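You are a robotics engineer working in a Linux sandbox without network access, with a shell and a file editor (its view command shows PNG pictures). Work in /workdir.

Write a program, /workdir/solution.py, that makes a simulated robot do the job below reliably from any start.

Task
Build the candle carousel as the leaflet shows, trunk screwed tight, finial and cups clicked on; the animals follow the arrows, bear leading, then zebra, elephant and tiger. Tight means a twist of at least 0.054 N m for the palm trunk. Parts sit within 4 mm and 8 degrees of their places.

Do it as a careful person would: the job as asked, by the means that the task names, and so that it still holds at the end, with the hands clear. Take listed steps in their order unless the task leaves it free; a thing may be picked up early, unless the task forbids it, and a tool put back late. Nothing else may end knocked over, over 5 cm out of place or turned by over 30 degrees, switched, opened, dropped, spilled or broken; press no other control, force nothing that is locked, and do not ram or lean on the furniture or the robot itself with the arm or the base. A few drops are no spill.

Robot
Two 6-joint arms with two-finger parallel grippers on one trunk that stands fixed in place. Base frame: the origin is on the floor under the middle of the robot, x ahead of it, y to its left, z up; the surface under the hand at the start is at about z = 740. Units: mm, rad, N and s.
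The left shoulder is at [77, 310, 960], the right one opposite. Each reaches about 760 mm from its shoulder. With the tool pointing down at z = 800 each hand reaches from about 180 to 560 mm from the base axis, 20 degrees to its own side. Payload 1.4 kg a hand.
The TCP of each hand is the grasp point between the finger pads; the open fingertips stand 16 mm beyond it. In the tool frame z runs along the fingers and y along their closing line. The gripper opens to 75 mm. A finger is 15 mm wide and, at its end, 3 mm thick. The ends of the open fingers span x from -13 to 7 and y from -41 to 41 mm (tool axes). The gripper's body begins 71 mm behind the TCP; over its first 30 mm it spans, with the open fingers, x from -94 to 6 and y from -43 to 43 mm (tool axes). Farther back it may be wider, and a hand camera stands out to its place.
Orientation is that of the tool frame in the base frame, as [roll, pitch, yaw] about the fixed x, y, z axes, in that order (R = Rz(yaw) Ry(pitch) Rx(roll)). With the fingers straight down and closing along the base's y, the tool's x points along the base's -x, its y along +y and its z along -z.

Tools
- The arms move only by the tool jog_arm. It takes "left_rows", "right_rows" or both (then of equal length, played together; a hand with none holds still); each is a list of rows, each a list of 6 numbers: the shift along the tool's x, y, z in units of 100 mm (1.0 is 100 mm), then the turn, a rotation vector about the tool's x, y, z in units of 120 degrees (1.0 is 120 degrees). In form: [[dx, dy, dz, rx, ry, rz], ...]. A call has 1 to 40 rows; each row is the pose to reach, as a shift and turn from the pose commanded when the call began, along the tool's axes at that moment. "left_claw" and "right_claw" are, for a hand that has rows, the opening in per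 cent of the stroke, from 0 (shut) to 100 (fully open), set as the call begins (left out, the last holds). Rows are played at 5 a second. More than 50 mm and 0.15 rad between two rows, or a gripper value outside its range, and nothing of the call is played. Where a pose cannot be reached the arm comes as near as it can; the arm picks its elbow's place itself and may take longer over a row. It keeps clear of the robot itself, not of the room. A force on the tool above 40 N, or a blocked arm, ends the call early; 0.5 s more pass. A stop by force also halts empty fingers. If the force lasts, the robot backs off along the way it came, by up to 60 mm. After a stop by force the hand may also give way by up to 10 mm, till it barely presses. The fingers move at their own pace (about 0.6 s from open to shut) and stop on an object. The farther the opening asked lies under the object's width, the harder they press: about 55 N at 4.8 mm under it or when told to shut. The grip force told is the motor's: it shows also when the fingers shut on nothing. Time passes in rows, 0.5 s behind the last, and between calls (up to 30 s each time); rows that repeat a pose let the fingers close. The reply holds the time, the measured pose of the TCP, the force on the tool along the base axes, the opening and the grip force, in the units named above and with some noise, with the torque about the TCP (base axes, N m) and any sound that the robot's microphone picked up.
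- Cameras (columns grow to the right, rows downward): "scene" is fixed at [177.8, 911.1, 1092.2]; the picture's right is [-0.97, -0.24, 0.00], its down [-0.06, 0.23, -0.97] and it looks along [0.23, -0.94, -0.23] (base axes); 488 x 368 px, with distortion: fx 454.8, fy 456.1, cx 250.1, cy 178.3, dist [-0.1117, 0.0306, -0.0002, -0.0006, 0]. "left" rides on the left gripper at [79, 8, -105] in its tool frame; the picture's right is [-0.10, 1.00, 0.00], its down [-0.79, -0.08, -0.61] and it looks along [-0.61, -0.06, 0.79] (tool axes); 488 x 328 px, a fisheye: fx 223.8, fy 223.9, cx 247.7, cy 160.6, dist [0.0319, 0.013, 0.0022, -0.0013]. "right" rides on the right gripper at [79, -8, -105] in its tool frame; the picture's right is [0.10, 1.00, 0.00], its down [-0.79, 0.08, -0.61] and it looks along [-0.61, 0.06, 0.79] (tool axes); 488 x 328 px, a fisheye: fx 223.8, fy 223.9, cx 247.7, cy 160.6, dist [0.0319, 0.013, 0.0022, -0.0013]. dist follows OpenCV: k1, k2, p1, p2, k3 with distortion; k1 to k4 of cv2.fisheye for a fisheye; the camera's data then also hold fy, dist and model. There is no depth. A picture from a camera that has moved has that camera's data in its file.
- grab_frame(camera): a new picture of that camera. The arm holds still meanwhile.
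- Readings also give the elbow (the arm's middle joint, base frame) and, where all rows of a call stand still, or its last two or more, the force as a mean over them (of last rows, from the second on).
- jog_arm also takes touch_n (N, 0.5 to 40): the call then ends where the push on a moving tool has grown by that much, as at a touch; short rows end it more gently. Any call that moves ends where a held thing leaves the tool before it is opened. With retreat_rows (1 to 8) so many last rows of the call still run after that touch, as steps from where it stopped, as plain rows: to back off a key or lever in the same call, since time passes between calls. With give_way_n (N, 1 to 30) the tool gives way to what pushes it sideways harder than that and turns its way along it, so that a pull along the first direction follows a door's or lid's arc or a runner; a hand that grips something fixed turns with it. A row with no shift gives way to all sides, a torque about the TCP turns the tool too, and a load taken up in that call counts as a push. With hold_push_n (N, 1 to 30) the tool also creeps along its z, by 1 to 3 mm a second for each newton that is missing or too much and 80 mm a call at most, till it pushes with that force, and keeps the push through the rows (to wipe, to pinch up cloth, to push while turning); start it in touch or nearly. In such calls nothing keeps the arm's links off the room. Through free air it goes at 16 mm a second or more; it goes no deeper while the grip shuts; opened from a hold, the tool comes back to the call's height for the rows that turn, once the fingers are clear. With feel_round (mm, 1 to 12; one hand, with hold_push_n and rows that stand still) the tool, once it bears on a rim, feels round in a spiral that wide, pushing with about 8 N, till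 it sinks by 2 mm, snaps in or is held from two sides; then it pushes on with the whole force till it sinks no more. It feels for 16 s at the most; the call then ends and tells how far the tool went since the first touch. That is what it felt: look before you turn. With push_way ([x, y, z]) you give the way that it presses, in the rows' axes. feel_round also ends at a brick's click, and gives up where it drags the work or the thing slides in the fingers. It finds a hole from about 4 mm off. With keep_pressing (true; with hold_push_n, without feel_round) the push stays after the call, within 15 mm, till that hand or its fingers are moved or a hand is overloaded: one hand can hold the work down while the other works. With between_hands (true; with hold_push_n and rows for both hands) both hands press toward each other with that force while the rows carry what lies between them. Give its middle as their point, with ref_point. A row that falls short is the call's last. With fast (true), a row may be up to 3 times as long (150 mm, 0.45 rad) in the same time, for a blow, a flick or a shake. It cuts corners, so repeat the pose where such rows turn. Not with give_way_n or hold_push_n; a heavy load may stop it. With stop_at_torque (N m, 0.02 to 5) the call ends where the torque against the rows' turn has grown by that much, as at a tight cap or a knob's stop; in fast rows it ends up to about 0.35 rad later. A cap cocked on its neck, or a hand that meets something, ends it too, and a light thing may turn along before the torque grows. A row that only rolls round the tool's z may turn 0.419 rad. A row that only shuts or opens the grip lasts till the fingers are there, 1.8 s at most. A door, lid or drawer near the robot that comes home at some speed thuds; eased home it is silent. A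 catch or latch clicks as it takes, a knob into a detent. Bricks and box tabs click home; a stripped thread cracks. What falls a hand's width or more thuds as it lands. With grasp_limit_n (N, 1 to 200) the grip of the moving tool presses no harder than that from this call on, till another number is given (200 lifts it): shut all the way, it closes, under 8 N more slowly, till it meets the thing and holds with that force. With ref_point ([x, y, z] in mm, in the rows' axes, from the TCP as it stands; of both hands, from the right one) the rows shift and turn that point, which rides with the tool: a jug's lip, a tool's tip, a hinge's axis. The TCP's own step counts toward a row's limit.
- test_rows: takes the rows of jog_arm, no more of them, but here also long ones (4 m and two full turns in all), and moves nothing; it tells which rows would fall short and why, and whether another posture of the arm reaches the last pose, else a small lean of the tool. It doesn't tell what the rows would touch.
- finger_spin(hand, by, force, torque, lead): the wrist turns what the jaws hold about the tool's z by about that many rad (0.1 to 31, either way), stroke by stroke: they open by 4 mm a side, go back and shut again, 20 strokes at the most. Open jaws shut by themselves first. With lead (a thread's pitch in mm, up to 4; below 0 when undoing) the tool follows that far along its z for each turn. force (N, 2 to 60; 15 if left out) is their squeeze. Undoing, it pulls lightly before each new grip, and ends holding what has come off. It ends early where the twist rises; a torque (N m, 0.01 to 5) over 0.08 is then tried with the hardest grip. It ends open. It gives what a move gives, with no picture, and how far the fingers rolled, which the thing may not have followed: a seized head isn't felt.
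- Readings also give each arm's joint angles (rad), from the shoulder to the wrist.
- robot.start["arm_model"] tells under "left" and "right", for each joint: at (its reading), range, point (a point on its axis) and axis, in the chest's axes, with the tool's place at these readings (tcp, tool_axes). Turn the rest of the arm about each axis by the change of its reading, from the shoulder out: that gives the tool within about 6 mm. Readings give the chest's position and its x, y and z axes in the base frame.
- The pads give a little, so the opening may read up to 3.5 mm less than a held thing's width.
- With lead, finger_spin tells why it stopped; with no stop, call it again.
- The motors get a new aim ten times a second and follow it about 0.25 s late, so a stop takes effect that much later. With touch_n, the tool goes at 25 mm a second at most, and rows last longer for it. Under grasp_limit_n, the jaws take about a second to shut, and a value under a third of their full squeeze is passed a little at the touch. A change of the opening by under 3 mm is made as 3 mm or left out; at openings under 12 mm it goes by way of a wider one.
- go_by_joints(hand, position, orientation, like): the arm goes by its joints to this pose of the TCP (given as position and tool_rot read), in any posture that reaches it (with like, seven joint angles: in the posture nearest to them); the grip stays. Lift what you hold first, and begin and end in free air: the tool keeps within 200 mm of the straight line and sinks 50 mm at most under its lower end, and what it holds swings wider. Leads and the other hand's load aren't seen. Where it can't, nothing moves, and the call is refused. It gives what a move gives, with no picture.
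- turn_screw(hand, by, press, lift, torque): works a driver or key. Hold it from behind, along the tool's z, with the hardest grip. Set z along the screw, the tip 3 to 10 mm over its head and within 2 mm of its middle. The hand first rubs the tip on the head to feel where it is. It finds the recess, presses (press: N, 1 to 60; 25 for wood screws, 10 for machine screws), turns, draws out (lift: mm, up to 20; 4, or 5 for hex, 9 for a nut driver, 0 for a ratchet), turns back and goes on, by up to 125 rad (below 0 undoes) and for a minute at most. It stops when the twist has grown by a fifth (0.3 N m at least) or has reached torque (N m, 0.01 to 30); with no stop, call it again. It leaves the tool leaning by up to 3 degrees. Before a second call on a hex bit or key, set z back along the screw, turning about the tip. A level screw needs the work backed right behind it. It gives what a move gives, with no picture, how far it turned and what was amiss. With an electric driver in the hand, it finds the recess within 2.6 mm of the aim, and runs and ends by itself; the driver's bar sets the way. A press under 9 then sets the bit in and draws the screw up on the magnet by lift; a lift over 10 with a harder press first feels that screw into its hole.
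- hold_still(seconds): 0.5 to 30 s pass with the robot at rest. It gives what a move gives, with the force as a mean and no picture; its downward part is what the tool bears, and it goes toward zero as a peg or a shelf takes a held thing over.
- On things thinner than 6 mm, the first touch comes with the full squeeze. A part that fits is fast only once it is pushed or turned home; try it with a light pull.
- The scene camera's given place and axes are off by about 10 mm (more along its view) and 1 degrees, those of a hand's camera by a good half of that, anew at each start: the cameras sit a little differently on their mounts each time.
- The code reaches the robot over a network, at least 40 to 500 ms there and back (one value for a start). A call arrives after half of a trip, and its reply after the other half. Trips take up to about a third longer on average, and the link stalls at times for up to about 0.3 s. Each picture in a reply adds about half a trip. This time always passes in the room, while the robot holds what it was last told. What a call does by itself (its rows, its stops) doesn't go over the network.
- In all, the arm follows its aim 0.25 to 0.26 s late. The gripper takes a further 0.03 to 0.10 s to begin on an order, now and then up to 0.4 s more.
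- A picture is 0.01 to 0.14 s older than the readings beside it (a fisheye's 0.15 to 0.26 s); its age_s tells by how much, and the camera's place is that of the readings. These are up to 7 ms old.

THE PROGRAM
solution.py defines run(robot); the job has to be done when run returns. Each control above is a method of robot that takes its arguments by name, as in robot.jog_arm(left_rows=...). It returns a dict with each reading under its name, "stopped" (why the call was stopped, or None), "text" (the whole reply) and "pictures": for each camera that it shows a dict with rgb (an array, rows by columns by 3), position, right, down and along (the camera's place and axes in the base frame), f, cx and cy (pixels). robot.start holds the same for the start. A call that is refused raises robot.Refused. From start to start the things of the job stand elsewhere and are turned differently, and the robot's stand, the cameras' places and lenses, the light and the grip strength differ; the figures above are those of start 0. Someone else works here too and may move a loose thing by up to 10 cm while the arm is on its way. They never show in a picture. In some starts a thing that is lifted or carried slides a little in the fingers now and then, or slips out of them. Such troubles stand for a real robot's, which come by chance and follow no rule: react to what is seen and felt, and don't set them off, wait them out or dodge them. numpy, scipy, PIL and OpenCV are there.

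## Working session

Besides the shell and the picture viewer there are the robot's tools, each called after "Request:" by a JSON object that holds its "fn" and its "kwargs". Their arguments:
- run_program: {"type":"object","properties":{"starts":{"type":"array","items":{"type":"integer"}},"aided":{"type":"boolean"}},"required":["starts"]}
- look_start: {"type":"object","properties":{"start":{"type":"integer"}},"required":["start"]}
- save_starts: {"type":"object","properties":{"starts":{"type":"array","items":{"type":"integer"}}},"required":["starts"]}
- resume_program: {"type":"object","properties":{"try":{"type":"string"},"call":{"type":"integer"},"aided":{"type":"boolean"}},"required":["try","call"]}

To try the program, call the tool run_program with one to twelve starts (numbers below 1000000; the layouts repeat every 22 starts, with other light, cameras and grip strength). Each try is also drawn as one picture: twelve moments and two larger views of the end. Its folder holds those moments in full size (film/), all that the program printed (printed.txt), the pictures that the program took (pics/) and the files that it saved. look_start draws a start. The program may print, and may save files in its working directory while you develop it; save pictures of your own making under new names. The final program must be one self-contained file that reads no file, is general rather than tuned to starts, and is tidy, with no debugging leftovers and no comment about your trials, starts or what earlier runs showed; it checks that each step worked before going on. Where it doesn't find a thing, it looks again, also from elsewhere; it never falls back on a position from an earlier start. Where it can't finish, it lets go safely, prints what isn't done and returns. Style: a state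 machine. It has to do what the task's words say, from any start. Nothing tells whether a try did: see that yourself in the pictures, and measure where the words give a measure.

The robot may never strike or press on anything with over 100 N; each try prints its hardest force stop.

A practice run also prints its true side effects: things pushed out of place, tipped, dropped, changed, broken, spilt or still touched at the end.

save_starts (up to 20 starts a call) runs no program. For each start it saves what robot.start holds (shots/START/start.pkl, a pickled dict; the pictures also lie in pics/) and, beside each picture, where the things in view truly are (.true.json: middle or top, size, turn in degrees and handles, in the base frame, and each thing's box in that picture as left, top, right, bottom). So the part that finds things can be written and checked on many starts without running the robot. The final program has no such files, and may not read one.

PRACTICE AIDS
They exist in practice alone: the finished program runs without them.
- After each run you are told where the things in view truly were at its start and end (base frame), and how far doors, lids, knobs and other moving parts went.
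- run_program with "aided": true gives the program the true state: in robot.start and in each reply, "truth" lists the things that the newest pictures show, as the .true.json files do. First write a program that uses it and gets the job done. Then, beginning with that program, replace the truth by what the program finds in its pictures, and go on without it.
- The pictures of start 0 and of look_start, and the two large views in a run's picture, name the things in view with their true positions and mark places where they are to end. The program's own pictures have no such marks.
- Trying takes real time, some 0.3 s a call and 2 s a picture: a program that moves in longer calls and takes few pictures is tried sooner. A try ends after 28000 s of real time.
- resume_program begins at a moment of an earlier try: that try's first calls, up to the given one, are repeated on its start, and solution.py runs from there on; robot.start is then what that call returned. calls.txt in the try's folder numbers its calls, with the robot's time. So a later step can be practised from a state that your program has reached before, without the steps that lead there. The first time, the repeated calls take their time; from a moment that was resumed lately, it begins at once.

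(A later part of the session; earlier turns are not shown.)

```bash
cd /workdir; cat src/d_parts.py src/e_fit.py
```

```text
# ------------------------------------------------------------------ shapes

class Solid:
    """An anticlockwise outline in x and z, spun round z or drawn out to both sides along y."""

    CELL, BORDER = 0.25, 24.0

    def __init__(self, outline, half_width=None, at=(0, 0, 0), plain=False):
        self.outline, self.half_width, self.at = np.array(outline, float), half_width, np.array(at, float)
        whole = self.outline
        if half_width is None and whole[:, 0].min() == 0:
            whole = np.where(whole[:, :1] == 0, whole - [3, 0], whole)
        self.low, self.high = whole.min(0) - self.BORDER, whole.max(0) + self.BORDER
        inside = np.zeros(np.ceil((self.high - self.low) / self.CELL).astype(int)[::-1] + 1, np.uint8)
        cv2.fillPoly(inside, [np.round((whole - self.low) / self.CELL * 16).astype(np.int32)], 1, shift=4)
        outer, inner = (cv2.distanceTransform(m, cv2.DIST_L2, cv2.DIST_MASK_PRECISE) for m in (1 - inside, inside))
        self.field = (outer - inner + inside) * self.CELL
        self.edges = np.zeros((0, 4, 3)) if plain else self.spun_edges() if half_width is None else self.drawn_edges()
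        self.edges[:, 0] += self.at
        reach = np.abs(self.outline[:, 0]).max()
        across = reach if half_width is None else half_width
        self.box = self.at + [[-reach, -across, self.outline[:, 1].min()], [reach, across, self.outline[:, 1].max()]]

    def skin(self, spacing):
        """Points spread over its surface."""
        points = []
        for start, run, _, _ in self.sides():
            for point in np.linspace(start, start + run, int(np.ceil(norm(run) / spacing)), endpoint=False):
                if self.half_width is None:
                    count = 4 * int(np.ceil(point[0] * np.pi / 2 / spacing)) or 1
                    points += list(rot_z(np.arange(count) * 2 * np.pi / count) @ point)
                else:
                    points += [point + [0, y, 0] for y in (-self.half_width, self.half_width)]
        return self.at + points

    def sides(self):
        """For each side of the outline: its start and run, its normal and that of the side before."""
        start = np.insert(self.outline, 1, 0, axis=1)
        run = np.roll(start, -1, 0) - start
        normal = unit(np.cross(run, [0, 1, 0])) * -1
        return zip(start, run, normal, np.roll(normal, 1, 0))

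    def spun_edges(self):
        """Bits of edge as rows of: middle, run, and the normals of the two faces that meet there."""
        count = int(np.clip(self.outline[:, 0].max() * 5, 24, 160))
        step = 2 * np.pi / count
        bits = []
        for start, run, normal, before in self.sides():
            if start[0] > 0:
                bits.append([start, [0, start[0] * step, 0], normal, before])
            if run[2] != 0 and start[0] + run[0] / 2 > 0:
                bits += [[p, r, rot_z(step / 2) @ normal, rot_z(-step / 2) @ normal] for p, r in cut(start, run)]
        return np.vstack([np.array(bits) @ rot_z(step * k).T for k in range(count)])

    def drawn_edges(self):
        out = np.array([0.0, 1.0, 0.0])
        bits = []
        for start, run, normal, before in self.sides():
            bits += [[p, r, normal, before] for p, r in cut(start - self.half_width * out, 2 * self.half_width * out)]
            for way in (out, -out):
                bits += [[p, r, normal, way] for p, r in cut(start + self.half_width * way, run)]
        return np.array(bits)

    def distance(self, points):
        p = points - self.at
        flat = np.stack([np.hypot(p[:, 0], p[:, 1]) if self.half_width is None else p[:, 0], p[:, 2]], 1)
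        near = np.clip(flat, self.low, self.high)
        column, row = ((near - self.low) / self.CELL + 0.5).astype(int).T
        distance = self.field[row, column] + norm(flat - near)
        if self.half_width is None:
            return distance
        beside = np.abs(p[:, 1]) - self.half_width
        return np.where(np.minimum(distance, beside) > 0, np.hypot(distance, beside), np.maximum(distance, beside))


def cut(start, run):
    """A straight line in bits, each as its middle and its run."""
    count = int(np.clip(np.ceil(norm(run) / 1.3), 1, 50))
    return [(start + run * (k + 0.5) / count, run / count) for k in range(count)]


def drawing(corners, z):
    """The edges of a closed figure on a level face."""
    start = np.insert(np.array(corners, float), 2, z, axis=1)
    return np.array([[p, r, UP, UP] for a, b in zip(start, np.roll(start, -1, 0)) for p, r in cut(a, b - a)])


def rod(radius, top, bottom=0.0, **rest):
    return Solid([(0, bottom), (radius, bottom), (radius, top), (0, top)], **rest)


def tube(radius, bore, top):
    return Solid([(bore, 0), (radius, 0), (radius, top), (bore, top)])


def pin(radius, top, bottom, bevel, **rest):
    return Solid([(0, bottom), (radius, bottom), (radius, top - bevel), (radius - bevel, top), (0, top)], **rest)


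def block(length, width, height, **rest):
    return Solid([(-length / 2, 0), (length / 2, 0), (length / 2, height), (-length / 2, height)], width / 2, **rest)


class Shape:
    """Solids and drawn figures that make up a part; its origin is the middle of its underside."""

    def __init__(self, *solids, figures=()):
        self.solids = solids
        self.edges = np.vstack([s.edges for s in solids] + list(figures))
        bend = (self.edges[:, 2] * self.edges[:, 3]).sum(1)
        self.sharp = (bend < 0.8) | (np.arange(len(bend)) >= sum(len(s.edges) for s in solids))
        self.box = np.array([np.min([s.box[0] for s in solids], 0), np.max([s.box[1] for s in solids], 0)])
        self.height = self.box[1, 2]
        self.skins = [s.skin(6 + norm(np.ptp(self.box, axis=0)) / 25) for s in solids]
        self.skin = np.vstack(self.skins)

    def distance(self, points):
        return np.min([s.distance(points) for s in self.solids], 0)


def animal(outline):
    return Shape(block(30, 16, 8), Solid(outline, 6.0))


QUARTERS = np.arange(4) * np.pi / 2
BASE_TOP, STUD_RADIUS, STUD_TOP = 18.0, 78.0, 27.0
DISC_TOP, POCKET_FLOOR, POCKET_RADIUS, HUB_TOP = 11.0, 4.0, 36.0, 33.5
WOOD_TOP = 68.0
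RACK_TOP, RACK_FLOOR = 18.0, 8.0
POCKET = np.array([[-8.3, -15.3], [8.3, -15.3], [8.3, 15.3], [-8.3, 15.3]]) + [POCKET_RADIUS, 0]

RACK_CANDLES = np.array([[x, 25.0, RACK_FLOOR] for x in (-102.5, -52.5, -2.5, 47.5)])
RACK_TRUNK = np.array([102.5, -25.0, RACK_FLOOR])
CIRCLE = np.array([heading(a)[:2] for a in np.arange(20) * np.pi / 10])

SHAPES = {
    "rack": Shape(block(249, 92, RACK_TOP), figures=[drawing(9.3 * CIRCLE + [x, -25], RACK_TOP) for x in RACK_CANDLES[:, 0]]),
    "base": Shape(Solid([(0, 0), (98, 0), (98, 13), (93, BASE_TOP), (0, BASE_TOP)]), pin(3, 60, BASE_TOP, 1),
                  *(pin(3, STUD_TOP, BASE_TOP, 0.8, at=STUD_RADIUS * heading(a + np.pi / 4)) for a in QUARTERS)),
    "collar": Shape(tube(10, 3.25, 16)),
    "turntable": Shape(rod(54, DISC_TOP), pin(10, HUB_TOP, DISC_TOP, 0.6), pin(3, 43, HUB_TOP, 0.8),
                       figures=[drawing(POCKET @ rot_z(a)[:2, :2].T, DISC_TOP) for a in QUARTERS]),
    "bear": animal([(-14.3, 8), (-5.5, 8), (-5, 15), (3, 15.5), (3.5, 8), (12, 8), (11.5, 20), (22, 23), (22.2, 25),
                    (20.5, 28.5), (16.5, 30), (15, 35), (12, 35.3), (10, 32.5), (4, 35.5), (-8, 34.8), (-15.3, 30.5),
                    (-16.5, 18.5)]),
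    "zebra": animal([(-14, 8), (-8.8, 8), (-8, 21.2), (5.8, 21.2), (6.6, 8), (11.2, 8), (11.5, 24.2), (14.4, 34),
                     (19.6, 30.5), (22, 33.2), (12.2, 45.5), (4.7, 33), (-11, 33), (-13.8, 31), (-16.2, 26),
                     (-17.2, 19.3), (-14.3, 21.2)]),
    "elephant": animal([(-15, 8), (-7.2, 8), (-6.5, 17.3), (2.2, 17.2), (2.5, 8), (9.6, 8), (10, 23.2), (15.6, 24.2),
                        (17.4, 11.7), (21, 11.7), (22.2, 22.7), (20.5, 33.5), (15.2, 39.8), (8.4, 40.4), (3.5, 37.5),
                        (-8.2, 37.8), (-15, 33.5), (-17.4, 24.7)]),
    "tiger": animal([(-13.5, 8), (-7.9, 8), (-6.9, 17.2), (6.7, 17.2), (7.7, 8), (13.3, 8), (13.4, 21.5), (19, 22.5),
                     (22, 25.5), (21.3, 29.5), (18, 32), (16.5, 34.5), (11, 29.5), (-12.5, 28.7), (-16, 27.8),
                     (-18.4, 35.6), (-20.7, 34.6), (-18.4, 25.3), (-14.5, 22.8)]),
    "trunk": Shape(rod(8.6, WOOD_TOP), pin(3, 130, WOOD_TOP, 1)),
    "crown": Shape(tube(8, 3.3, 22), rod(36, 9, plain=True)),
    "fan": Shape(tube(11, 3.3, 28), rod(66, 13, plain=True)),
    "finial": Shape(Solid([(3.2, 0), (9, 0), (9, 3), (6, 4.5), (6, 7), (8, 10), (9.7, 12.7), (10.2, 15.5), (9.7, 18.3),
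                           (8, 21.2), (5.5, 23.4), (2.8, 25.2), (0, 27.5), (0, 10), (3.2, 10)])),
    "cup": Shape(Solid([(3.2, 0), (8.2, 0), (8.2, 11), (14, 13.5), (8.7, 12.8), (8.7, 30), (6.9, 30), (6.9, 14), (0, 14),
                        (0, 10), (3.2, 10)])),
    "candle": Shape(Solid([(0, 0), (6.5, 0), (6.5, 53), (1.5, 62), (0, 62)])),
}


class Thing:
    """A shape at a place."""

    def __init__(self, name, position, axes=np.eye(3), shape=None):
        self.name, self.position, self.axes = name, np.array(position, float), axes
        self.shape = shape or SHAPES[name]

    def point(self, local):
        return self.position + np.asarray(local, float) @ self.axes.T

    def middle(self):
        return self.point(self.shape.box.mean(0))

    def yaw(self):
        return bearing(self.axes[:, 0])

    def moved(self, position=None, axes=None):
        return Thing(self.name, self.position if position is None else position,
                     self.axes if axes is None else axes, self.shape)

    def take(self, other):
        """Adopts another's pose."""
        self.position, self.axes = other.position, other.axes

    def bounds(self):
        skin = self.axes @ self.shape.skin.T
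        return self.position + skin.min(1) - 1, self.position + skin.max(1) + 1

    def distance(self, points, limit):
        """How far each of some points lies outside it, up to the limit."""
        limit, near = np.broadcast_to(limit, len(points)), np.arange(len(points))
        low, high = self.bounds()
        for k in (2, 1, 0):
            near = near[np.abs(points[near, k] - (low[k] + high[k]) / 2) < (high[k] - low[k]) / 2 + limit[near]]
        distance = limit.astype(float)
        if len(near):
            distance[near] = np.minimum(self.shape.distance((points[near] - self.position) @ self.axes), limit[near])
        return distance

# -------------------------------------------- fitting shapes to the pictures

SIGHT_STEPS = np.cumsum(np.r_[1.0, np.geomspace(0.9, 11, 24)])
TONES = np.array([[0.35, 0.45, 0.2], [1.3, -1.3, 0], [0.0, 1.0, -1.0]], np.float32)   # lightness and two hues
SAMPLE = 0.5                                                                          # pixels
SPREAD = np.random.default_rng(0).normal(size=(1200, 6))


def sample(image, pixels):
    pixels = pixels.astype(np.float32)
    flat = cv2.remap(image, pixels[..., 0].reshape(len(pixels), -1), pixels[..., 1].reshape(len(pixels), -1),
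                     cv2.INTER_LINEAR, borderMode=cv2.BORDER_REPLICATE)
    return flat.reshape(pixels.shape[:-1] + image.shape[2:])


def in_view(shot, points):
    """Which points lie inside the picture and are not behind the hand."""
    pixels = np.round(shot.pixels(points)).astype(int)
    inside = ((pixels > 2) & (pixels < shot.lens.size - 3)).all(-1)
    pixels = np.clip(pixels, 0, shot.lens.size - 1)
    in_hand = (points - shot.tcp) @ shot.tool
    before_fingers = (norm(in_hand) < 70) & ((np.abs(in_hand[..., 1]) < shot.width / 2 + 1.5) | (in_hand[..., 0] > FINGER_FRONT))
    return inside & (~shot.covered[pixels[..., 1], pixels[..., 0]] | before_fingers)


def unhidden(shot, points, things):
    """Which points none of the things hides."""
    seen = np.ones(len(points), bool)
    if len(points):
        sight = (points[:, None] + unit(shot.place - points)[:, None] * SIGHT_STEPS[:, None]).reshape(-1, 3)
        low, high = sight.min(0), sight.max(0)
        for thing in things:
            middle = thing.middle()
            if norm(middle - np.clip(middle, low, high)) < norm(np.ptp(thing.shape.box, axis=0)) / 2:
                seen &= thing.distance(sight, 0.1).reshape(len(points), -1).min(1) > -0.2
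    return seen


def visible_edges(shot, thing, others, only=None):
    """The middles and runs of the bits of a thing's edges that a picture shows."""
    edges = thing.shape.edges
    to_camera = (shot.place - thing.position) @ thing.axes - edges[:, 0]
    facing = np.einsum("nki,ni->nk", edges[:, 2:], to_camera) > 0
    edges = edges[(facing[:, 0] != facing[:, 1]) | (facing[:, 0] & thing.shape.sharp)]
    points = thing.point(edges[:, 0])
    keep = in_view(shot, points) & (True if only is None else only(points))
    stride = keep.sum() // 260 + 1
    edges, points = edges[keep][::stride] @ thing.axes.T, points[keep][::stride]
    keep = unhidden(shot, points + 0.3 * unit(edges[:, 2] + edges[:, 3]), [thing] + others)
    return points[keep], stride * edges[keep, 1]


class Trace:
    """How sharply a picture changes on short lines across the edges that a thing would show there."""

    def __init__(self, shot, points, runs, pivot, reach):
        sight = points.mean(0) - shot.place
        self.wobble = (0.2 + 0.002 * norm(sight)) ** 2 * np.eye(3) + 0.012 ** 2 * np.outer(sight, sight)
        pixels = shot.pixels(points)
        run = shot.pixels(points + runs / 2) - shot.pixels(points - runs / 2)
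        along = unit(run)
        self.across = along[:, ::-1] * [1, -1]
        self.weights = np.minimum(norm(run), 3.0) / 3
        shifts = np.stack([((shot.pixels(points + 0.1 * e) - pixels) * self.across).sum(1) for e in np.eye(3)], 1) * 10
        self.slopes = np.hstack([shifts, np.cross(points - pivot, shifts)])
        self.offsets = np.arange(-reach, reach + SAMPLE / 2, SAMPLE)
        lines = pixels[:, None] + self.across[:, None] * self.offsets[:, None]
        colour = sum(sample(shot.rgb, lines + k * along[:, None]).astype(np.float32) for k in (-1, 0, 1)) / 3
        change = norm(ndimage.gaussian_filter1d(np.log(colour + 25) @ TONES.T, 1.3, axis=1, order=1)) / SAMPLE
        self.strength = change / (change + 0.07)
        self.strength[sample(shot.covered.view(np.uint8), lines) > shot.covered.view(np.uint8)[
            tuple(np.round(pixels[:, ::-1]).astype(int).T)][:, None]] = 0.2
        middle = self.strength[:, 1:-1]
        rise, fall = middle - self.strength[:, :-2], middle - self.strength[:, 2:]
        clarity = ((rise > 0) & (fall >= 0)) * np.clip(middle - 0.15, 0, 0.45) / 0.45
        peaks = np.arange(len(middle))[:, None], np.argsort(-clarity, axis=1)[:, :int(reach / 3) + 2]
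        self.clarity, rise, fall = clarity[peaks], rise[peaks], fall[peaks]
        self.places = self.offsets[peaks[1] + 1] + SAMPLE / 2 * np.clip((rise - fall) / np.maximum(rise + fall, 1e-6), -1, 1)

    def scores(self, steps, blur):
        """How well the edges would lie after each of some small moves."""
        table = ndimage.gaussian_filter1d(self.strength, blur / SAMPLE, axis=1)
        table -= ndimage.gaussian_filter1d(self.strength, (2 * blur + 1.5) / SAMPLE, axis=1)
        rows = np.arange(len(table))[::2]
        index = (steps @ self.slopes[rows].T / SAMPLE).astype(np.float32) + np.float32(len(self.offsets) / 2)
        return table.take(index.clip(0, len(self.offsets) - 1).astype(np.int32) + rows * len(self.offsets)) @ self.weights[rows]

    def nearest(self, step, width):
        """For each line the offset of the edge nearest to where a move puts it, and how clear that edge is."""
        merit = self.clarity * np.exp(-0.5 * ((self.places - (self.slopes @ step)[:, None]) / width) ** 2)
        best = np.arange(len(merit)), merit.argmax(1)
        return self.places[best], merit[best]

    def equations(self, step, width):
        """Normal equations for the move, from the edges nearest to where a move puts them."""
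        offsets, merit = self.nearest(step, width)
        weighted = self.slopes.T * merit * self.weights / 0.6 ** 2
        return weighted @ self.slopes, weighted @ offsets


def refine(traces, step, stiffness, total):
    """Pulls a move onto the edges, each picture being allowed to sit a little off; gives merit, move and stiffness."""
    own = np.zeros((len(traces), 6))
    for width in (1.5, 1.0, 0.8):
        normals, targets = map(np.array, zip(*(t.equations(step + o, width) for t, o in zip(traces, own))))
        give = np.linalg.inv(normals[:, :3, :3] + np.linalg.inv([t.wobble for t in traces]))
        ease = normals[:, :, :3] @ give
        normal = (normals - ease @ normals[:, :3]).sum(0) + stiffness
        step = np.linalg.solve(normal, (targets - np.matvec(ease, targets[:, :3])).sum(0) - stiffness @ total)
        own[:, :3] = np.matvec(give, targets[:, :3] - normals[:, :3] @ step)
    return sum(t.nearest(step + o, 0.8)[1] @ t.weights for t, o in zip(traces, own)), step, normal


def doubt(shift, turn_z=0.0, rise=None, tilt=0.0):
    """A covariance of a pose: shifts in mm, turns in rad."""
    return np.diag([shift, shift, shift if rise is None else rise, tilt, tilt, turn_z]) ** 2 + 1e-10 * np.eye(6)


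def fit(thing, shots, prior, others=(), only=None, pivot=None):
    """The pose near a thing's own that suits the pictures best.

    The result carries its covariance and its match: the share of its edges that the pictures bear out.
    """
    pivot = thing.middle() if pivot is None else pivot
    root, stiffness = np.linalg.cholesky(prior), np.linalg.inv(prior)
    total, posed = np.zeros(6), thing.moved()
    posed.match, posed.evidence, posed.covariance = 0.0, 0.0, prior
    for search in (1.0, 0.25, 0.0):
        centre = pivot + total[:3]
        traces = []
        for shot in shots:
            points, runs = visible_edges(shot, posed, list(others), only)
            if len(points) >= 8:
                scale = shot.lens.focal[0] / norm(points - shot.place).min()
                swing = np.sqrt(prior.diagonal()[:3].max() + prior.diagonal()[3:].max() * norm(points - centre).max() ** 2)
                traces.append(Trace(shot, points, runs, centre, np.ceil(4 + min(2.5 * search * swing * scale, 26))))
        if not traces:
            return posed
        starts = [np.zeros(6)]
        if search:
            steps = search * SPREAD[:int(search * len(SPREAD))] @ root.T
            lines = np.vstack([t.slopes for t in traces])
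            apart = lines.T @ lines / len(lines)
            scores = sum(t.scores(steps, np.clip(search * np.sqrt(np.trace(apart @ prior)) / 5, 0.4, 1.5)) for t in traces)
            for _ in range(5 if search == 1 else 2):
                starts.append(steps[np.argmax(scores)])
                scores[((steps - starts[-1]) @ apart * (steps - starts[-1])).sum(1) < 1.5] = -np.inf
        merit, step, normal = max((refine(traces, start, stiffness, total) for start in starts),
                                  key=lambda r: r[0] * (1 - 0.01 * (total + r[1]) @ stiffness @ (total + r[1])))
        total += step
        posed = thing.moved(pivot + total[:3] + turn(total[3:]) @ (thing.position - pivot), turn(total[3:]) @ thing.axes)
        posed.evidence = sum(t.weights.sum() for t in traces)
        posed.match, posed.covariance = merit / posed.evidence, np.linalg.inv(normal)
    return posed
```

```bash
cd /workdir; cat src/e_paint.py src/e_see.py
```

```text
# ------------------------------------------------------------------ colours

HUES = np.array([[1 / 3, 1 / 3, 1 / 3], [0.98, -1.26, 0.23], [0, 1, -1]], np.float32)   # lightness, redness, yellowness

# Ranges of these three, counted from the table's own.
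PAINTS = {"table": ((-1.2, 0.5), (-0.06, 0.07), (-0.09, 0.09)),
          "white": ((0.0, 1.5), (-0.07, 0.04), (-0.1, -0.02)),
          "grey": ((-1.2, 0.45), (-0.09, 0.02), (-0.25, -0.09)),
          "pine": ((-0.5, 0.6), (0.03, 0.12), (0.12, 0.3)),
          "brass": ((-1.7, 1.0), (-0.15, 0.11), (0.33, 1.8)),
          "brown": ((-1.7, 0.0), (0.12, 0.3), (-0.02, 0.42)),
          "orange": ((-1.4, 0.5), (0.27, 0.5), (0.3, 1.5)),
          "red": ((-1.5, 0.3), (0.5, 1.5), (-0.1, 0.5)),
          "green": ((-1.7, 0.2), (-1.2, -0.3), (0.15, 1.0))}
PAINT_NUMBER = {paint: k + 1 for k, paint in enumerate(PAINTS)}


def hues(rgb):
    return np.log(rgb.astype(np.float32) + 8) @ HUES.T


def table_hue(shots):
    """The colour of the table in one camera's pictures: the commonest that is nearly grey."""
    points = np.stack(np.meshgrid(np.arange(300, 640, 8.0), np.arange(-440, 220, 8.0), TABLE), -1).reshape(-1, 3)
    seen = np.vstack([hues(sample(s.rgb, s.pixels(points)))[in_view(s, points) & (unit(s.place - points)[:, 2] > 0.45)]
                      for s in shots])
    hue = np.array([0, 0.025, 0.1])
    for width in (0.2, 0.12, 0.07, 0.05):
        hue = np.median(seen[norm((seen - hue)[:, 1:]) < width], 0)
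    return hue


def paint_numbers(shot):
    """For each pixel the number of its paint, or 0."""
    if shot.paints is None:
        colours = hues(cv2.GaussianBlur(shot.rgb.astype(np.float32), (0, 0), 0.8)) - shot.calibration.table_hue.astype(np.float32)
        shot.paints = np.zeros(shot.rgb.shape[:2], np.uint8)
        for paint, ranges in PAINTS.items():
            shot.paints[cv2.inRange(colours, *np.transpose(ranges)) > 0] = PAINT_NUMBER[paint]
        shot.paints[shot.paints == PAINT_NUMBER["table"]] = 0
        smooth = ndimage.gaussian_gradient_magnitude(colours[..., 0], 1.0) < 0.022
        patches, count = ndimage.label(ndimage.binary_opening(smooth & (cv2.inRange(colours, *np.transpose(PAINTS["table"])) > 0),
                                                              iterations=2))
        plain = np.bincount(patches.ravel(), norm(colours[..., 1:]).ravel() < 0.035)
        is_table = (plain > 400) & (plain > 0.25 * np.bincount(patches.ravel())) & (np.arange(count + 1) > 0)
        grown = ndimage.binary_dilation(is_table[patches], iterations=4, mask=norm(colours[..., 1:]) < 0.04)
        shot.paints[grown] = PAINT_NUMBER["table"]
    return shot.paints


def votes(shots, points, numbers=paint_numbers):
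    """For each paint the share of the pictures that show it at some points; near and steep views count more."""
    flat = points.reshape(-1, 3).astype(np.float32)
    tally = np.zeros((len(PAINTS) + 1, len(flat)), np.float32)
    for shot in shots:
        sight = flat - shot.place.astype(np.float32)
        weights = (200 * sight[:, 2] / norm(sight) ** 2) ** 2
        rows = np.flatnonzero((weights > 0.03) & (sight[:, 2] < -30))
        pixels = np.round(shot.lens.pixels(sight[rows] @ shot.axes.astype(np.float32))).astype(int)
        inside = ((pixels >= 0) & (pixels < shot.lens.size)).all(1)
        rows, (u, v) = rows[inside], pixels[inside].T
        tally[numbers(shot)[v, u], rows] += weights[rows] * ~shot.covered[v, u]
    return dict(zip(PAINTS, (tally[1:] / (tally.sum(0) + 0.05)).reshape(-1, *points.shape[:-1])))

# ------------------------------------------------------------ finding things

ANIMALS = ("bear", "zebra", "elephant", "tiger")
PAINTS_OF = {"base": ["brown"], "rack": ["pine"], "turntable": ["pine", "brass"], "fan": ["pine", "red"], "crown": ["green"],
             "trunk": ["brown"], "candle": ["red"], "collar": ["brass"], "finial": ["brass"], "cup": ["brass"],
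             "bear": ["brown"], "zebra": ["white"], "elephant": ["grey"], "tiger": ["orange"]}
FALLEN = {"collar": [90], "cup": [67, 108, 180], "finial": [85], "candle": [90], "trunk": [90],
          **{name: [-87, 87] for name in ANIMALS}}   # the tilts, in degrees, at which a part can rest beside upright
TOPS = {"rack": [RACK_TOP, RACK_FLOOR], "base": [BASE_TOP], "turntable": [DISC_TOP]}
FOURFOLD = ("base", "turntable")


def resting(name, spot, axes, floor=TABLE):
    """A part lying or standing on a floor with its middle over a spot."""
    thing = Thing(name, [0, 0, 0], axes)
    return thing.moved(np.r_[spot[:2] - thing.middle()[:2], floor - thing.bounds()[0][2] - 1])


def is_round(name, axes):
    """Whether a part that rests so looks the same from all sides."""
    return name not in ANIMALS + FOURFOLD + ("rack",) and abs(axes[2, 2]) > 0.98


def nearest_shots(shots, point, count):
    seeing = [shot for shot in shots if in_view(shot, point[None])[0]]
    return sorted(seeing, key=lambda shot: norm(shot.place - point))[:count]


def floors_at(spot, things):
    """The heights on which something could rest at a spot."""
    floors, bare = [], True
    for thing in things:
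        if thing.name in TOPS:
            gap = thing.distance(np.array([[*spot[:2], thing.position[2] + 6]]), 10)[0]
            floors += [thing.position[2] + top for top in TOPS[thing.name] if gap < 5]
            bare &= gap > -5
    return floors + [TABLE] * bool(bare)


@cache
def template(name, tilt):
    """Points on top of a resting part, and points in a band around it."""
    thing = resting(name, np.zeros(2), rot_x(np.radians(tilt)), 0.0)
    low, high = thing.bounds()
    cell = np.sqrt(np.prod((high - low)[:2])) / 10
    pad = 3 * cell + 4
    grid = np.stack(np.meshgrid(*(np.arange(a - pad, b + pad, cell) for a, b in zip(low[:2], high)),
                                np.arange(1, high[2], 1.5), indexing="ij"), -1)
    inside = thing.distance(grid.reshape(-1, 3), 5).reshape(grid.shape[:3]) < 0.8
    tops = np.concatenate([grid[:, :, 0, :2], (inside * grid[..., 2]).max(2, keepdims=True) - 2], -1)
    off = ndimage.distance_transform_edt(~inside.any(2)) * cell
    band = tops[(off > 3) & (off < 4 + 2 * cell)]
    band[:, 2] = np.median(tops[off == 0, 2])
    return tops[off == 0], band


def silhouette(shot, things):
    mask = np.zeros(shot.rgb.shape[:2], np.uint8)
    for thing in things:
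        for skin in thing.shape.skins:
            cv2.fillConvexPoly(mask, np.int32(16 * cv2.convexHull(np.float32(shot.pixels(thing.point(skin))))), 1, shift=4)
    return mask


def overlap(thing, shots):
    """How well a thing's outline and the patch of its paint cover each other in some pictures, from 0 to 1."""
    shares = []
    for shot in shots:
        outline = silhouette(shot, [thing])
        around = cv2.distanceTransform(1 - outline, cv2.DIST_L2, 3) < 0.4 * np.sqrt(outline.sum())
        painted = sum(paint_numbers(shot) == PAINT_NUMBER[paint] for paint in PAINTS_OF[thing.name]).astype(np.uint8)
        painted = cv2.erode(cv2.dilate(painted, disc(3)), disc(2))[around & ~shot.covered] > 0
        inside = outline[around & ~shot.covered] > 0
        shares.append((painted & inside).sum() / max((painted | inside).sum(), 1))
    return np.median(shares) if shares else 0.0


class Chart:
    """Which paints the pictures agree on, over a patch of the table and at several heights."""

    CELL = np.array([3.0, 3.0, 8.0])

    def __init__(self, shots, low, high):
        self.shots = shots
        self.corner = np.r_[low, TABLE + 5]
        self.grid = np.stack(np.meshgrid(*map(np.arange, self.corner, np.r_[high, TABLE + 62], self.CELL), indexing="ij"), -1)
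        self.votes = votes(shots, self.grid)

    def field(self, name, known):
        """The votes for a part's paints, but for those that known things account for."""
        field = sum(self.votes[paint] for paint in PAINTS_OF[name])
        for thing in known:
            if set(PAINTS_OF[thing.name]) & set(PAINTS_OF[name]):
                outline = cv2.convexHull(((thing.point(thing.shape.skin) - self.corner) / self.CELL)[:, 1::-1].round().astype(np.int32))
                field[ndimage.binary_dilation(cv2.fillConvexPoly(np.zeros(field.shape[:2], np.uint8), outline, 1))] = 0
        return field

    def peaks(self, field, size, count):
        """The middles of the strongest patches of some size."""
        blur = [size / 4 / self.CELL[0]] * 2 + [0]
        height = (ndimage.gaussian_filter(field, blur) - ndimage.gaussian_filter(field, np.multiply(blur, 2.2))).max(2)
        top = (height == ndimage.maximum_filter(height, int(size / self.CELL[0]) | 1)) & (height > 0.04)
        return self.grid[top][np.argsort(-height[top])[:count], 0]

    def poses(self, name, field, spot, known):
        """The ways a part could rest near a spot, each with how well the paints bear it out."""
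        rng, found = np.random.default_rng(0), []
        for tilt in [0] + FALLEN.get(name, []):
            on, band = template(name, tilt)
            points, size = np.vstack([on, band]), np.ptp(on[:, :2])
            weights = np.r_[np.full(len(on), 1 / len(on)), np.full(len(band), -1 / len(band))]
            yaws = [0.0] if is_round(name, rot_x(np.radians(tilt))) or name in FOURFOLD else QUARTERS
            for floor in floors_at(spot, known):
                for yaw in yaws:
                    best = np.r_[spot[:2], yaw]
                    for spread in (1.0, 0.4, 0.15):
                        tries = best + spread * rng.uniform(-1, 1, (100, 3)) * [size / 4, size / 4, 0.7 * (len(yaws) > 1)]
                        places = points @ rot_z(tries[:, 2]).mT + np.insert(tries[:, None, :2], 2, floor, axis=2)
                        cells = np.clip(np.round((places - self.corner) / self.CELL).astype(int), 0, np.array(field.shape) - 1)
                        scores = field[tuple(np.moveaxis(cells, -1, 0))] @ weights
                        best = tries[scores.argmax()]
                    pose = resting(name, best, rot_z(best[2]) @ rot_x(np.radians(tilt)), floor)
                    found.append((scores.max() * (1 if (tilt == 0) != (name == "finial") else 0.7), pose))
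        return sorted(found, key=lambda pair: -pair[0])

    def find(self, names, known, rise=0.5):
        """The parts of these names that can be made out beside the known things."""
        sightings = []
        for name in dict.fromkeys(names):
            field = self.field(name, known)
            alike = sum(PAINTS_OF[other] == PAINTS_OF[name] for other in names)
            size = np.sqrt(np.prod(np.ptp(template(name, 0)[0][:, :2], axis=0)))
            spots = [self.poses(name, field, spot, known)[:4] for spot in self.peaks(field, size, alike + 10)]
            for poses in sorted(spots, key=lambda poses: -poses[0][0])[:alike + 3]:
                if name in FOURFOLD:
                    poses = [(poses[0][0], poses[0][1].moved(axes=rot_z(yaw))) for yaw in np.arange(8) * np.pi / 16]
                for score, pose in poses:
                    if score > max(0.7 * poses[0][0], 0.4 * max(other[0][0] for other in spots), 0.1):
                        prior = doubt(2.5, 0.0 if is_round(name, pose.axes) else 0.07 if name in TOPS else 0.2, rise)
                        shots = nearest_shots(self.shots, pose.middle(), 6)
                        seen = fit(pose, shots, prior, known)
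                        seen.floor = pose.bounds()[0][2] + 1
                        seen.score = overlap(seen, shots)
                        seen.merit = seen.match + seen.score - 0.1 * (pose.axes[2, 2] < 0.98 and name != "finial")
                        sightings.append(seen)
        self.sightings = sightings
        return assign(names, [seen for seen in sightings if seen.match > 0.4])


def assign(names, sightings):
    """The best choice of one sighting for each name, no two of them at one place."""
    places = []
    for seen in sorted(sightings, key=lambda seen: -seen.merit):
        place = next((p for p in places if norm((p[0].middle() - seen.middle())[:2]) < 17), None)
        if place is None:
            places.append(place := [])
        place.append(seen)
    table = [[next((seen for seen in place if seen.name == name), None) for place in places] for name in names]
    gains = np.array([[max(seen.merit - 0.9, 0) if seen else 0 for seen in row] for row in table])
    return [table[i][j] for i, j in zip(*optimize.linear_sum_assignment(gains, maximize=True)) if gains[i, j] > 0]


def refit_all(things, shots, rise):
    for thing in things:
        prior = doubt(2, 0.0 if is_round(thing.name, thing.axes) else 0.05, rise)
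        thing.take(fit(thing, nearest_shots(shots, thing.middle(), 8), prior, [t for t in things if t is not thing]))


def level_by(things, shots, calibrations):
    """Levels the arms' frames by where things were found to rest, and sets those on their floors."""
    floors = np.array([thing.floor for thing in things])
    feet = np.array([[*thing.middle()[:2], thing.bounds()[0][2] + 1] for thing in things])
    level(shots, calibrations, feet - np.outer(floors - TABLE, UP))
    for thing in things:
        thing.position = thing.position + (thing.floor - thing.bounds()[0][2] - 1) * UP
    refit_all(things, shots, 0.3)


class Clutter:
    """Whatever the pictures show on and beside the table that is no part of the job."""

    CELL, LOW_THINGS = 6.0, 130.0
    CORNER, END = np.array([60.0, -690.0, TABLE + 2]), np.array([900.0, 660.0, TABLE + 480])

    def __init__(self, shots, things):
        def numbers(shot):
            return np.where(cv2.dilate(silhouette(shot, things), disc(4)), PAINT_NUMBER["table"], paint_numbers(shot))

        xs, ys, zs = map(np.arange, self.CORNER, self.END, [self.CELL] * 3)
        levels = np.arange(0, 170, 12.0)
        seen = votes(shots, np.stack(np.meshgrid(xs, ys, zs[0] + levels, indexing="ij"), -1), numbers)
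        through = seen.pop("table")
        bare = through[..., 0] > 0.3
        front = np.argmax(bare[:, np.abs(ys) < 400].mean(1) > 0.7)
        wall = np.argmax(bare[front + 5:front + 65].mean(0) > 0.5)
        self.front = xs[front]
        taken = ndimage.binary_opening(~bare, np.ones((3, 3)), border_value=1)
        taken[:front + 3] = taken[:, :wall + 2] = False
        blobs, count = ndimage.label(taken)
        taken &= (ndimage.mean(sum(seen.values())[..., 0], blobs, range(count + 1)) > 0.15)[blobs]
        blocked = np.cumprod(through < 0.4, 2).sum(2) * taken
        tall = ndimage.binary_opening(blocked == len(levels), np.ones((5, 5)), border_value=1)
        tall = ndimage.binary_propagation(tall & (xs > self.front + 520)[:, None], mask=tall)
        self.heights = ndimage.grey_dilation(np.minimum(12.0 * blocked, self.LOW_THINGS), 3)
        self.heights[ndimage.binary_dilation(tall, iterations=2, mask=taken)] = self.heights[:, :wall] = np.inf
        self.field = np.float32(ndimage.distance_transform_edt(zs - TABLE > self.heights[..., None]) - 0.5) * self.CELL

    def distance(self, points, limit):
        cells = ((points - self.CORNER) / self.CELL).clip(0, np.array(self.field.shape) - 1).T
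        distance = self.field[tuple(np.int32(cells + 0.5))].astype(float)
        near = distance < limit + self.CELL
        distance[near] = ndimage.map_coordinates(self.field, cells[:, near], order=1)
        return np.minimum(distance, limit)
```

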